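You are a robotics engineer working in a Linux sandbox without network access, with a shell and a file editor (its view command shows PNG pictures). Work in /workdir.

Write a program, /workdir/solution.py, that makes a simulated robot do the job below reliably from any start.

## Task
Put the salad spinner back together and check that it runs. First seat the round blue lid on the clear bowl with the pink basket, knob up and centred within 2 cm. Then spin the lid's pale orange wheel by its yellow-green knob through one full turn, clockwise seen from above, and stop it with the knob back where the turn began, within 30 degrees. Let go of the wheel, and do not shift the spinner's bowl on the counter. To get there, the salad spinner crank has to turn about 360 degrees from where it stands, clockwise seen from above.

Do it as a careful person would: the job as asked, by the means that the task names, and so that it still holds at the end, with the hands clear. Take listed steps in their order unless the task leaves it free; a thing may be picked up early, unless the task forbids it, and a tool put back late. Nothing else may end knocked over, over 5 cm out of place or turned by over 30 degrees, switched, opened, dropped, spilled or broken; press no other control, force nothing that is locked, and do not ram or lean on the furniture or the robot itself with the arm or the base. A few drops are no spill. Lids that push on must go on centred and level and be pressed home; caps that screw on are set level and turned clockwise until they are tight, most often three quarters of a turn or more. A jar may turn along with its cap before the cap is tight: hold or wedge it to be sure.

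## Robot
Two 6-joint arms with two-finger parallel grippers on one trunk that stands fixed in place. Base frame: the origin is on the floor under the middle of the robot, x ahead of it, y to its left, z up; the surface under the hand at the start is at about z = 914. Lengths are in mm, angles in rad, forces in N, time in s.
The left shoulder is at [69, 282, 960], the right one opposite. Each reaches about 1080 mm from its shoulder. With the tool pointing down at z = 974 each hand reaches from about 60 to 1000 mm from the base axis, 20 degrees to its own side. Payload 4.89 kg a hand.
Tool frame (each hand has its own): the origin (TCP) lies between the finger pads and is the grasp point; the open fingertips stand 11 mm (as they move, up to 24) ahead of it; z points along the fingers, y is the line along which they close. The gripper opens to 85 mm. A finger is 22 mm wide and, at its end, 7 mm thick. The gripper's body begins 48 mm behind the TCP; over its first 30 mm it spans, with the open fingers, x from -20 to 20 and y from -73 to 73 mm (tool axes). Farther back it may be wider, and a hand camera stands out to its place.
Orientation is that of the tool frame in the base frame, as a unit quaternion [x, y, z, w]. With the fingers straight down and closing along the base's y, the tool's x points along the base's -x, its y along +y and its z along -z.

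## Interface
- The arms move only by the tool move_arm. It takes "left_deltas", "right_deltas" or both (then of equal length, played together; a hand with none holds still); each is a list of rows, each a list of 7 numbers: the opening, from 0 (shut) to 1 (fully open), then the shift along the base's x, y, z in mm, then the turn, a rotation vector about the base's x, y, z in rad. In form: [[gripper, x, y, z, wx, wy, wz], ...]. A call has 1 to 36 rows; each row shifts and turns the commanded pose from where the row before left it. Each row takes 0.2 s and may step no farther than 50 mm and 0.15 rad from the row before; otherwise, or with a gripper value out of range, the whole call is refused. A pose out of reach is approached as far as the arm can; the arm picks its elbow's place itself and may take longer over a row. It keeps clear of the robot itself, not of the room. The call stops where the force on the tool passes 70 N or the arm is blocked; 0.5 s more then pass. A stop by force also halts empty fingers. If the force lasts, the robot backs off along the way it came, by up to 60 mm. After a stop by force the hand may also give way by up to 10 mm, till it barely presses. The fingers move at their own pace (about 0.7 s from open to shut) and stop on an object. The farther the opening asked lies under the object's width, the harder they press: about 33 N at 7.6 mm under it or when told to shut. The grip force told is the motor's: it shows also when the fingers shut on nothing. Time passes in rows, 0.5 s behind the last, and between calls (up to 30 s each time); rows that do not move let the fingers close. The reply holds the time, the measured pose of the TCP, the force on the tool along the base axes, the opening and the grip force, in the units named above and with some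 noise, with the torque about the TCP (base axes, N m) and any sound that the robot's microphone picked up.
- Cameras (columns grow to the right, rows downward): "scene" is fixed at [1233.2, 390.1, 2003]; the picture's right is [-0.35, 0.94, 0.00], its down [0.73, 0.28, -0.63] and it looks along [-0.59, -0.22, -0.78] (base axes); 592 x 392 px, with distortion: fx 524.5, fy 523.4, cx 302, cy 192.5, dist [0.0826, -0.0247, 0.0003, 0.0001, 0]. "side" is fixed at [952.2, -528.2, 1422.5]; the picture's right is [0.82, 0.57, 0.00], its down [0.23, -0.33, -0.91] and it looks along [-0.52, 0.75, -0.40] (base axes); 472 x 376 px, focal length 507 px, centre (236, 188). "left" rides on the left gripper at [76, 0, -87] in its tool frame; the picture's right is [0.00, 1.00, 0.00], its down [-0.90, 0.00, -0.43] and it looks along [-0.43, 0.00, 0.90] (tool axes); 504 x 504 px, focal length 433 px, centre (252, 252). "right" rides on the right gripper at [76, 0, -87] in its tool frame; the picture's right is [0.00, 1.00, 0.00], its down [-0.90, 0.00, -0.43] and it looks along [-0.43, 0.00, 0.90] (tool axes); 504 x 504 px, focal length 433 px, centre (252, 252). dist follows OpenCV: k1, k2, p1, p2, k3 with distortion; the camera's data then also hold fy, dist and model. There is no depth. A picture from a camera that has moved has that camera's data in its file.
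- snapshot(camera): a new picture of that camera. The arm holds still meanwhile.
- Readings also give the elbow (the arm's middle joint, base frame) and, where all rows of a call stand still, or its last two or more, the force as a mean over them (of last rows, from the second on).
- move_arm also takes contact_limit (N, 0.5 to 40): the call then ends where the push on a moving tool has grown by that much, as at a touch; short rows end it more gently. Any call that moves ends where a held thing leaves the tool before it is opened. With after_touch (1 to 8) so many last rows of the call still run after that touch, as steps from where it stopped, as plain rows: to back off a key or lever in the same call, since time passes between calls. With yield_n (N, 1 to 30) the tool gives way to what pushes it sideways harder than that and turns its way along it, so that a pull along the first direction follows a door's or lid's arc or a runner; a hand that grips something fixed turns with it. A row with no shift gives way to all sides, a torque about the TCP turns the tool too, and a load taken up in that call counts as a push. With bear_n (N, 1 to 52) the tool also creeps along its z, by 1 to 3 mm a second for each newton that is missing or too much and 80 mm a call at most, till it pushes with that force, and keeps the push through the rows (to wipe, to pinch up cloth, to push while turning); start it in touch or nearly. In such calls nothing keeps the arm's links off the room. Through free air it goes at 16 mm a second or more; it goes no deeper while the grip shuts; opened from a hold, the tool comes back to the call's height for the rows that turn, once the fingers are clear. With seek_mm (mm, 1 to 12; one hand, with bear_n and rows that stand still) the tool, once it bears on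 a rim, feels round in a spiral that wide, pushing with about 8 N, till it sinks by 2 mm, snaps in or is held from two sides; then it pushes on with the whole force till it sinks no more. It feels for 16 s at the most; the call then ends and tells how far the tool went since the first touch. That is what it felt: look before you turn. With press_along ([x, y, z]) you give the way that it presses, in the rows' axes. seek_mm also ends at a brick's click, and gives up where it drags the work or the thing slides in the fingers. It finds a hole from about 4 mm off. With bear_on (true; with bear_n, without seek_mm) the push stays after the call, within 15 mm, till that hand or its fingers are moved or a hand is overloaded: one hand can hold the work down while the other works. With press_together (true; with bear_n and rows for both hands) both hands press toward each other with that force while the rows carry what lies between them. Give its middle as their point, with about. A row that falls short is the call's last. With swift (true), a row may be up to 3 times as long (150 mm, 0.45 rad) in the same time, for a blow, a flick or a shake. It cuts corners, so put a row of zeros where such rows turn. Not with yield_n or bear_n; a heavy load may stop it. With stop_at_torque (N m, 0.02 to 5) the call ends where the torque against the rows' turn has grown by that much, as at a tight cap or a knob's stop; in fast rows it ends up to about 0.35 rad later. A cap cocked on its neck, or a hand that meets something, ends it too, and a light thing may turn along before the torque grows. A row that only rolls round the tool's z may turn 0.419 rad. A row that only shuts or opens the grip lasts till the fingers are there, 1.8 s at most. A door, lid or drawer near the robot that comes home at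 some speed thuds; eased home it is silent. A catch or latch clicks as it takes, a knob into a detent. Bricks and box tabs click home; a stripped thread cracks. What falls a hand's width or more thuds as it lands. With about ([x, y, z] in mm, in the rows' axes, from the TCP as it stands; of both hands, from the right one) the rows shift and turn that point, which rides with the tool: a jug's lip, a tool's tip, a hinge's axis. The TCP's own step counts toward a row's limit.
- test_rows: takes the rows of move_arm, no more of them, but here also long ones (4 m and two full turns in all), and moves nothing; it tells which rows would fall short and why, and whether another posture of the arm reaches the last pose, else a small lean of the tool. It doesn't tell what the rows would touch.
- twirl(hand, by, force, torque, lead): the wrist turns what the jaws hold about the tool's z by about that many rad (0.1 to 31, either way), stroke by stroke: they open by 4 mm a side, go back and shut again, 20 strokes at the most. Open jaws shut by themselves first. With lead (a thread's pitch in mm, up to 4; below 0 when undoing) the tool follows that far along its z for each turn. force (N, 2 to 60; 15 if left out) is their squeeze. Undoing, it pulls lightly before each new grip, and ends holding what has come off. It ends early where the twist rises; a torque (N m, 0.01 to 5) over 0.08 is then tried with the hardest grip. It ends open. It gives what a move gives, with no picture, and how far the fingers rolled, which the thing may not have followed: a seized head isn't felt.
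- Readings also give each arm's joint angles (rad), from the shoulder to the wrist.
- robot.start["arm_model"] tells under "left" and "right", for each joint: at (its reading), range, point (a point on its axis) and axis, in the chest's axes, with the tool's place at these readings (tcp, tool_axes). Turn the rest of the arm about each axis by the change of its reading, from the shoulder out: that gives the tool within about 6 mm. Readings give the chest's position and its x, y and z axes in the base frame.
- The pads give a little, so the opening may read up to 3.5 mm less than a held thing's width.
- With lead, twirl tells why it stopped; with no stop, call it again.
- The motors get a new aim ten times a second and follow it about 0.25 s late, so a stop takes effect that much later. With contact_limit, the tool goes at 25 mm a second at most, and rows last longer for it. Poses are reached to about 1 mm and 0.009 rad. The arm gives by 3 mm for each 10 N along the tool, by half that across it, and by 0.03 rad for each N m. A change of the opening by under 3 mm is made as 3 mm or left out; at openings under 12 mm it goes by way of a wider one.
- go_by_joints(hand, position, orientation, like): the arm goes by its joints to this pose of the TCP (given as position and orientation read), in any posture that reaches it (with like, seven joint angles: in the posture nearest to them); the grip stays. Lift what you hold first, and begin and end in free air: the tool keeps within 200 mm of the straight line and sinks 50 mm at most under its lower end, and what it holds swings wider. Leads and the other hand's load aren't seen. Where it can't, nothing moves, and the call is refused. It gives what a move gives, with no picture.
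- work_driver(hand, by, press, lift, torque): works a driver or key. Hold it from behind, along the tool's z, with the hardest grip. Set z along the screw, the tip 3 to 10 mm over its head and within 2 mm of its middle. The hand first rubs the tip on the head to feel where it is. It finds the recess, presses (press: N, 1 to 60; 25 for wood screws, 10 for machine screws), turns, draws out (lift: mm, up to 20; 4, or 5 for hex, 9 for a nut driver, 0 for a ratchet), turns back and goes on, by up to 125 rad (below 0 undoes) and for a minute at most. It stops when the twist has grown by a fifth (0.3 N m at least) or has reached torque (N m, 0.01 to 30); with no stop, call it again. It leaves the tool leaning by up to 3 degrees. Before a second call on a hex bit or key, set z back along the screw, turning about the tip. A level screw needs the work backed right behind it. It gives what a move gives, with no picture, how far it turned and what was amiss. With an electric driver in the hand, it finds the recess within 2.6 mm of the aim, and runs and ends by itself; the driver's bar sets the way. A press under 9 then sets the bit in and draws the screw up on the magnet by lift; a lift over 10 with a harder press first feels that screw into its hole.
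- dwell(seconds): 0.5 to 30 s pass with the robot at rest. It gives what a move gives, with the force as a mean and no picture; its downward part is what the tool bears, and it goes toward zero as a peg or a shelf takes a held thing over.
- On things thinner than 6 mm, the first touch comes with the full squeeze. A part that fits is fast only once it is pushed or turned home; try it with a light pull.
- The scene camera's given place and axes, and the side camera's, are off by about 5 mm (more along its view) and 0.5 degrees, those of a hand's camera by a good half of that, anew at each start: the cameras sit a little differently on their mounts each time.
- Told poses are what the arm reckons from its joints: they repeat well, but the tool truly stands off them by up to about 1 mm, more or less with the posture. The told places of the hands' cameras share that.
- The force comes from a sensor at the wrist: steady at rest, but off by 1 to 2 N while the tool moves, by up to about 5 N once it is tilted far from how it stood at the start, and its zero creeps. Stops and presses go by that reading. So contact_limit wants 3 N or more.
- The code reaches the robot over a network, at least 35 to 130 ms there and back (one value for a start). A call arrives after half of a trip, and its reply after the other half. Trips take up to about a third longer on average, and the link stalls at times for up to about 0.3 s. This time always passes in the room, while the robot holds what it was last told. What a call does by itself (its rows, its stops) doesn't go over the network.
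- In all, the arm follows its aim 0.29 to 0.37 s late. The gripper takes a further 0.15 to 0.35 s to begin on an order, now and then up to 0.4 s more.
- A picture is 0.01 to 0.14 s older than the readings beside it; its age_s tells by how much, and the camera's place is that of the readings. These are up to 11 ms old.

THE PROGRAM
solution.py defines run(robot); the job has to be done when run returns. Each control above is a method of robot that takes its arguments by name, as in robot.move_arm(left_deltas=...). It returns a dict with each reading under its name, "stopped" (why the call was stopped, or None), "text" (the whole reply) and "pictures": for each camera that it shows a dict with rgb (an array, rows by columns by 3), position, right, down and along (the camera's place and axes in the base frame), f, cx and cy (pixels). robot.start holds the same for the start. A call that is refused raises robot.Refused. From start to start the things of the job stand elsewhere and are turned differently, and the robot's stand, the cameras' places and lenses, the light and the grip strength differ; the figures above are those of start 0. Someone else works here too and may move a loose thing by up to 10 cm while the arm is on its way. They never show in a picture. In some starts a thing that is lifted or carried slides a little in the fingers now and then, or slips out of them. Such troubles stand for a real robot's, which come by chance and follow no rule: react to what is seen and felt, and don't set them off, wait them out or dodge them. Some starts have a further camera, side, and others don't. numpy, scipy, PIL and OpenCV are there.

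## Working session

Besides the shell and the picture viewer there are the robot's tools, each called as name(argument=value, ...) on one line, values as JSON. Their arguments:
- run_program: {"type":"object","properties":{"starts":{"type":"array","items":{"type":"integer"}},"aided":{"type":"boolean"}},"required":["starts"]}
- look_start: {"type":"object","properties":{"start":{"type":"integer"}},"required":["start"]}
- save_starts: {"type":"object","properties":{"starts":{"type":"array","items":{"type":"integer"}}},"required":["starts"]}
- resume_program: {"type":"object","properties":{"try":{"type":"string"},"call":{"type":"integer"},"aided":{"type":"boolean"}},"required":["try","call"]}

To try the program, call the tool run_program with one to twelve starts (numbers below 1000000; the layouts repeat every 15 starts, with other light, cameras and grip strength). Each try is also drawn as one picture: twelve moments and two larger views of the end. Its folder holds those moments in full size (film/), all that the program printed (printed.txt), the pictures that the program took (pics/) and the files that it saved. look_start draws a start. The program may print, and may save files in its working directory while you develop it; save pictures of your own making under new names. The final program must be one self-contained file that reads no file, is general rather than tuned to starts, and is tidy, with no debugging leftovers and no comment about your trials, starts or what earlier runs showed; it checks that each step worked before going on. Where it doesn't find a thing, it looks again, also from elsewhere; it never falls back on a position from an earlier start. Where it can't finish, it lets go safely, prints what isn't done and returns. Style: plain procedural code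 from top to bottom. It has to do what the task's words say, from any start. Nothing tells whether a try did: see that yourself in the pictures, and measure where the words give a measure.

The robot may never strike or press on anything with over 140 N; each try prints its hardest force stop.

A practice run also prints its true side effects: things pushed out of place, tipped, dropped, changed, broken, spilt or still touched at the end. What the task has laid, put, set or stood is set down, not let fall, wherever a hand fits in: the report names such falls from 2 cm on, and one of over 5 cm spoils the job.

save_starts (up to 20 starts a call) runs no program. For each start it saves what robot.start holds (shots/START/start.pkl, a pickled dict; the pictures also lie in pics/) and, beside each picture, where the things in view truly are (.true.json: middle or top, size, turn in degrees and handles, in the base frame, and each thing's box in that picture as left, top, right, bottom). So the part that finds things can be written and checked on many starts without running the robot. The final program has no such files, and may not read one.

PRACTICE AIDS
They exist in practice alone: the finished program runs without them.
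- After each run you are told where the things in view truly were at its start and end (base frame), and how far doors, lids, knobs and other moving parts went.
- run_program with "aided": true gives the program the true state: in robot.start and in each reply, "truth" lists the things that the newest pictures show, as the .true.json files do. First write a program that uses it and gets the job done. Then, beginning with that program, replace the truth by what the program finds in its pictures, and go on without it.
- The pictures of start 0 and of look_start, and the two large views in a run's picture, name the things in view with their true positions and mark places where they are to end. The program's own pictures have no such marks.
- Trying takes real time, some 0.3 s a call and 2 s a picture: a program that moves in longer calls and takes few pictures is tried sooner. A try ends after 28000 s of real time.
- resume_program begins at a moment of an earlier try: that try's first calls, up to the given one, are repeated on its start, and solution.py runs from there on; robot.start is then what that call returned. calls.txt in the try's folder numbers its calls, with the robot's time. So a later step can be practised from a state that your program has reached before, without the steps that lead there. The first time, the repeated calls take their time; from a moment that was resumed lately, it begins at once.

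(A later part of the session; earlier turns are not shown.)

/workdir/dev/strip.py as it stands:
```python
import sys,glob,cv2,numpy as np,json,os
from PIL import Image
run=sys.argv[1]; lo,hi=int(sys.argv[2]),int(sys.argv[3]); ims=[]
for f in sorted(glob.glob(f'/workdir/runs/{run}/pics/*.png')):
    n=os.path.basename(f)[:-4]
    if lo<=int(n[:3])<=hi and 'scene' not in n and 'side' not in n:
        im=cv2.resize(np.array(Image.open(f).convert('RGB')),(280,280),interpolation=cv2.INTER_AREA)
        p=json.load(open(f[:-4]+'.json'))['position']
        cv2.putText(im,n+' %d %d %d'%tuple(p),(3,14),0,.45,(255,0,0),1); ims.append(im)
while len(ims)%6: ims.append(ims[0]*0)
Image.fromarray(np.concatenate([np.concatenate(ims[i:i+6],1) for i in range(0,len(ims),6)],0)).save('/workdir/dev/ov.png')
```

```bash
cd /workdir/runs; python3 ../dev/strip.py 021_start114 45 112; cp ../dev/ov.png ../dev/ov1.png; for r in 020_start101 020_start110 021_start26919; do echo $r; ls $r/pics | grep png | grep -v '^000' | sed 's/.png//; s/^[0-9]*_//' | cut -c1-2 | tr '\n' ' '; echo; done; python3 ../dev/strip.py 020_start110 40 75; cp ../dev/ov.png ../dev/ov2.png; python3 ../dev/strip.py 021_start26919 45 130
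```

```text
020_start101
le le le le le ri ri ri ri ri sc le sc le le le le sc le sc le le ri le le le le le le le le 
020_start110
le le le le le ri ri ri ri ri sc le sc le le le le le sc le sc le le ri le le le le le le le le 
021_start26919
le le le le le ri ri ri ri ri sc le sc le ri ri ri sc ri sc ri ri le ri ri le le le le le le 
```

View /workdir/dev/ov1.png

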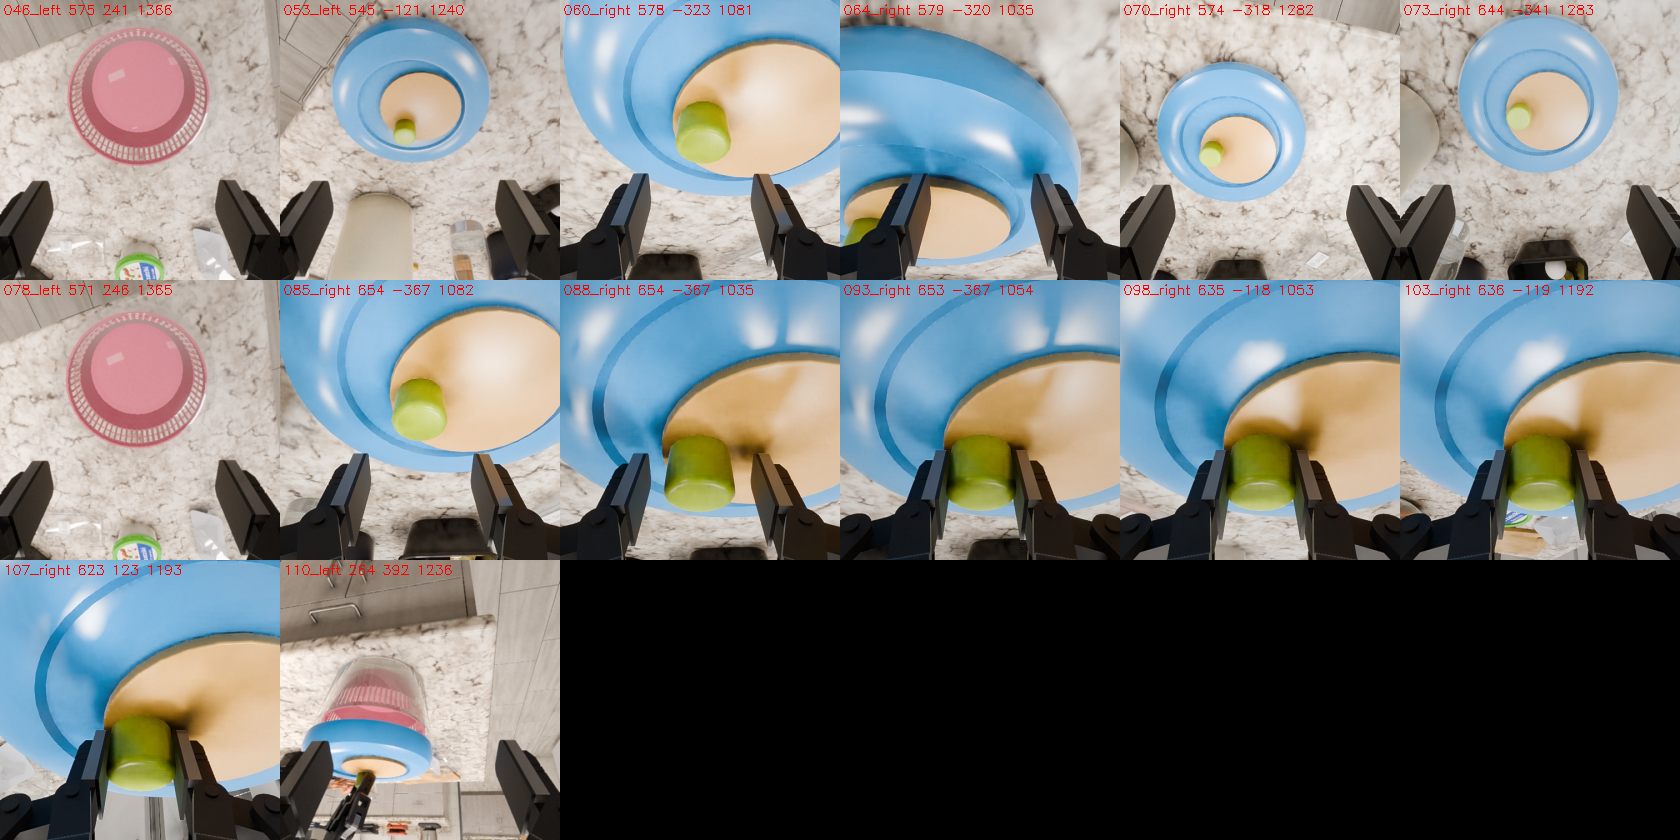

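View /workdir/dev/ov2.png

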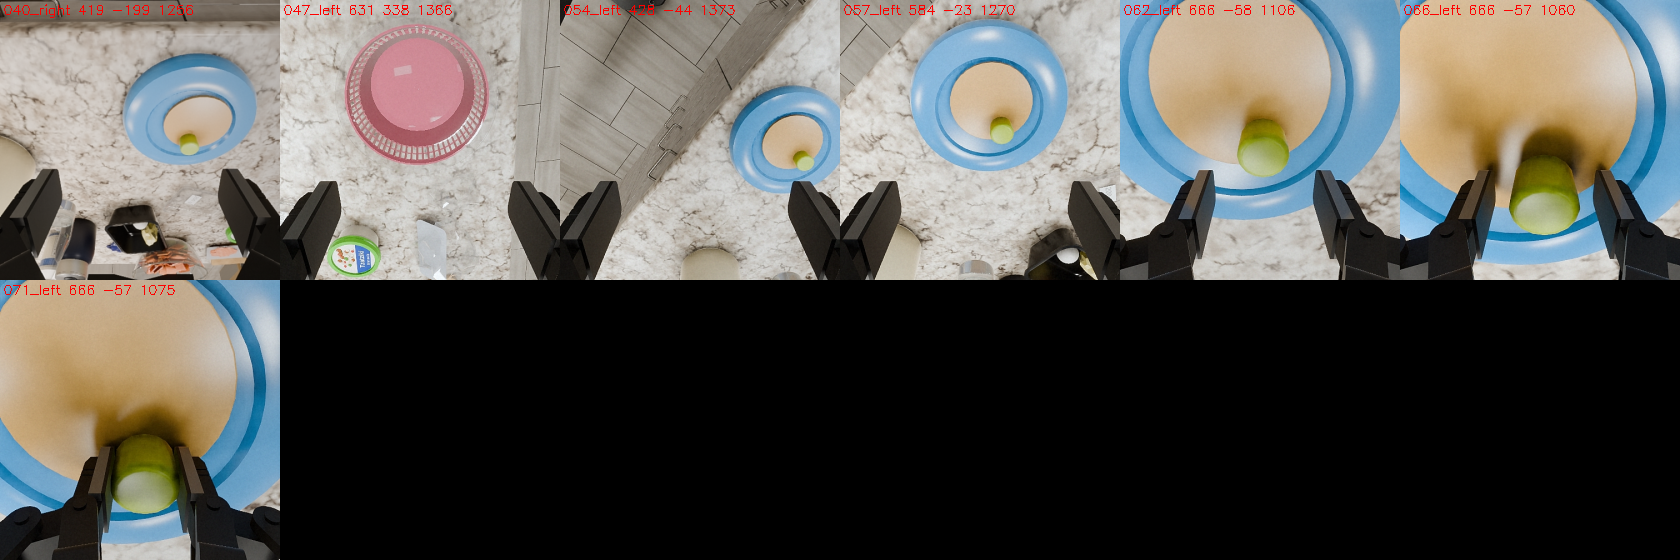

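View /workdir/dev/ov.png

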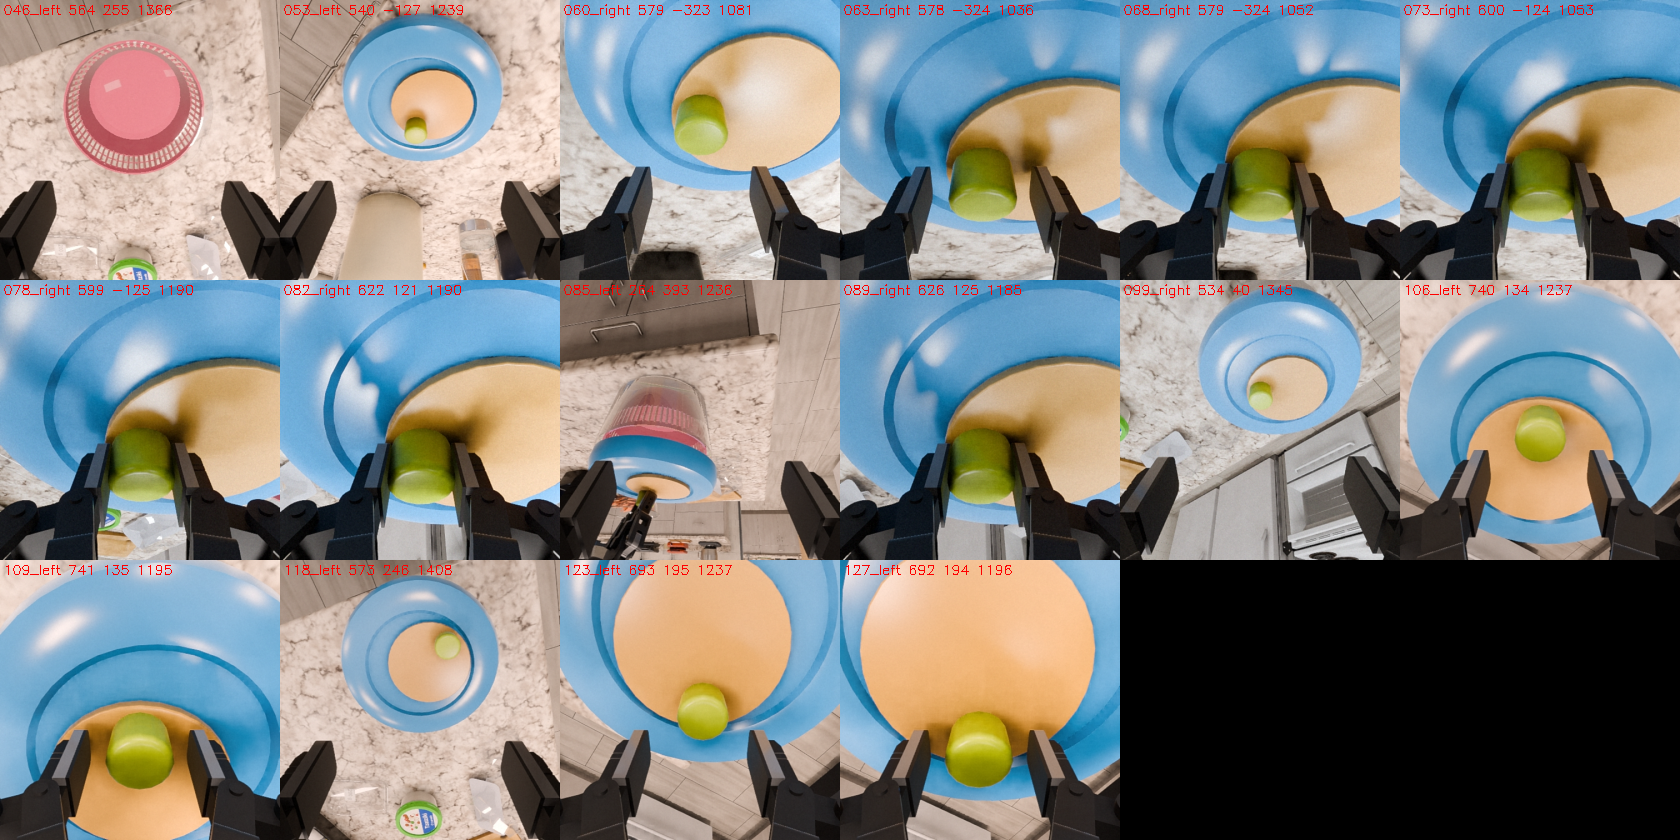

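```bash
cd /workdir; cmp solution.py runs/021_start371723/solution.py && cmp solution.py runs/020_start100/solution.py && echo same; grep -c "truth\|pickle\|open(" solution.py; head -14 solution.py; tail -22 solution.py
```

```text
same
0
"""Seat the salad spinner's lid on its bowl, then crank the lid's wheel through one clockwise turn.

The lid is carried by its knob. To crank, the knob is held loosely between the fingers while
the hand circles the wheel's axis, so that hardly any side force reaches the bowl.
Lengths are in mm and angles in rad, in the base frame.
"""
import itertools
from types import SimpleNamespace

import cv2
import numpy as np
from scipy.optimize import least_squares
from scipy.spatial.transform import Rotation

          f"and the wheel has turned {turned / DEG:.0f} degrees clockwise.")


def run(robot):
    start = robot.start
    cameras = list(start["pictures"])
    rig = SimpleNamespace(
        robot=robot, now=start, opening={"left": 1.0, "right": 1.0},
        base={hand: np.add(start["chest position"], start["arm_model"][hand]["point"][0]) for hand in OTHER},
        cast={camera: colour_cast(start["pictures"][camera]["rgb"]) for camera in cameras},
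        mount={camera: np.zeros(6) for camera in cameras},
        fixed_cameras=[camera for camera in cameras if camera not in OTHER],
        bowl_in_scene=None, safe_from_edge=None,
        undone="the lid is not seated and the wheel is not turned")
    try:
        do_job(rig)
    except (CannotFinish, robot.Refused) as reason:
        print(f"Not finished: {rig.undone}; {reason}.")
    for hand in OTHER:
        if rig.opening[hand] == 0:
            let_go(rig, hand)
        park(rig, hand)
```

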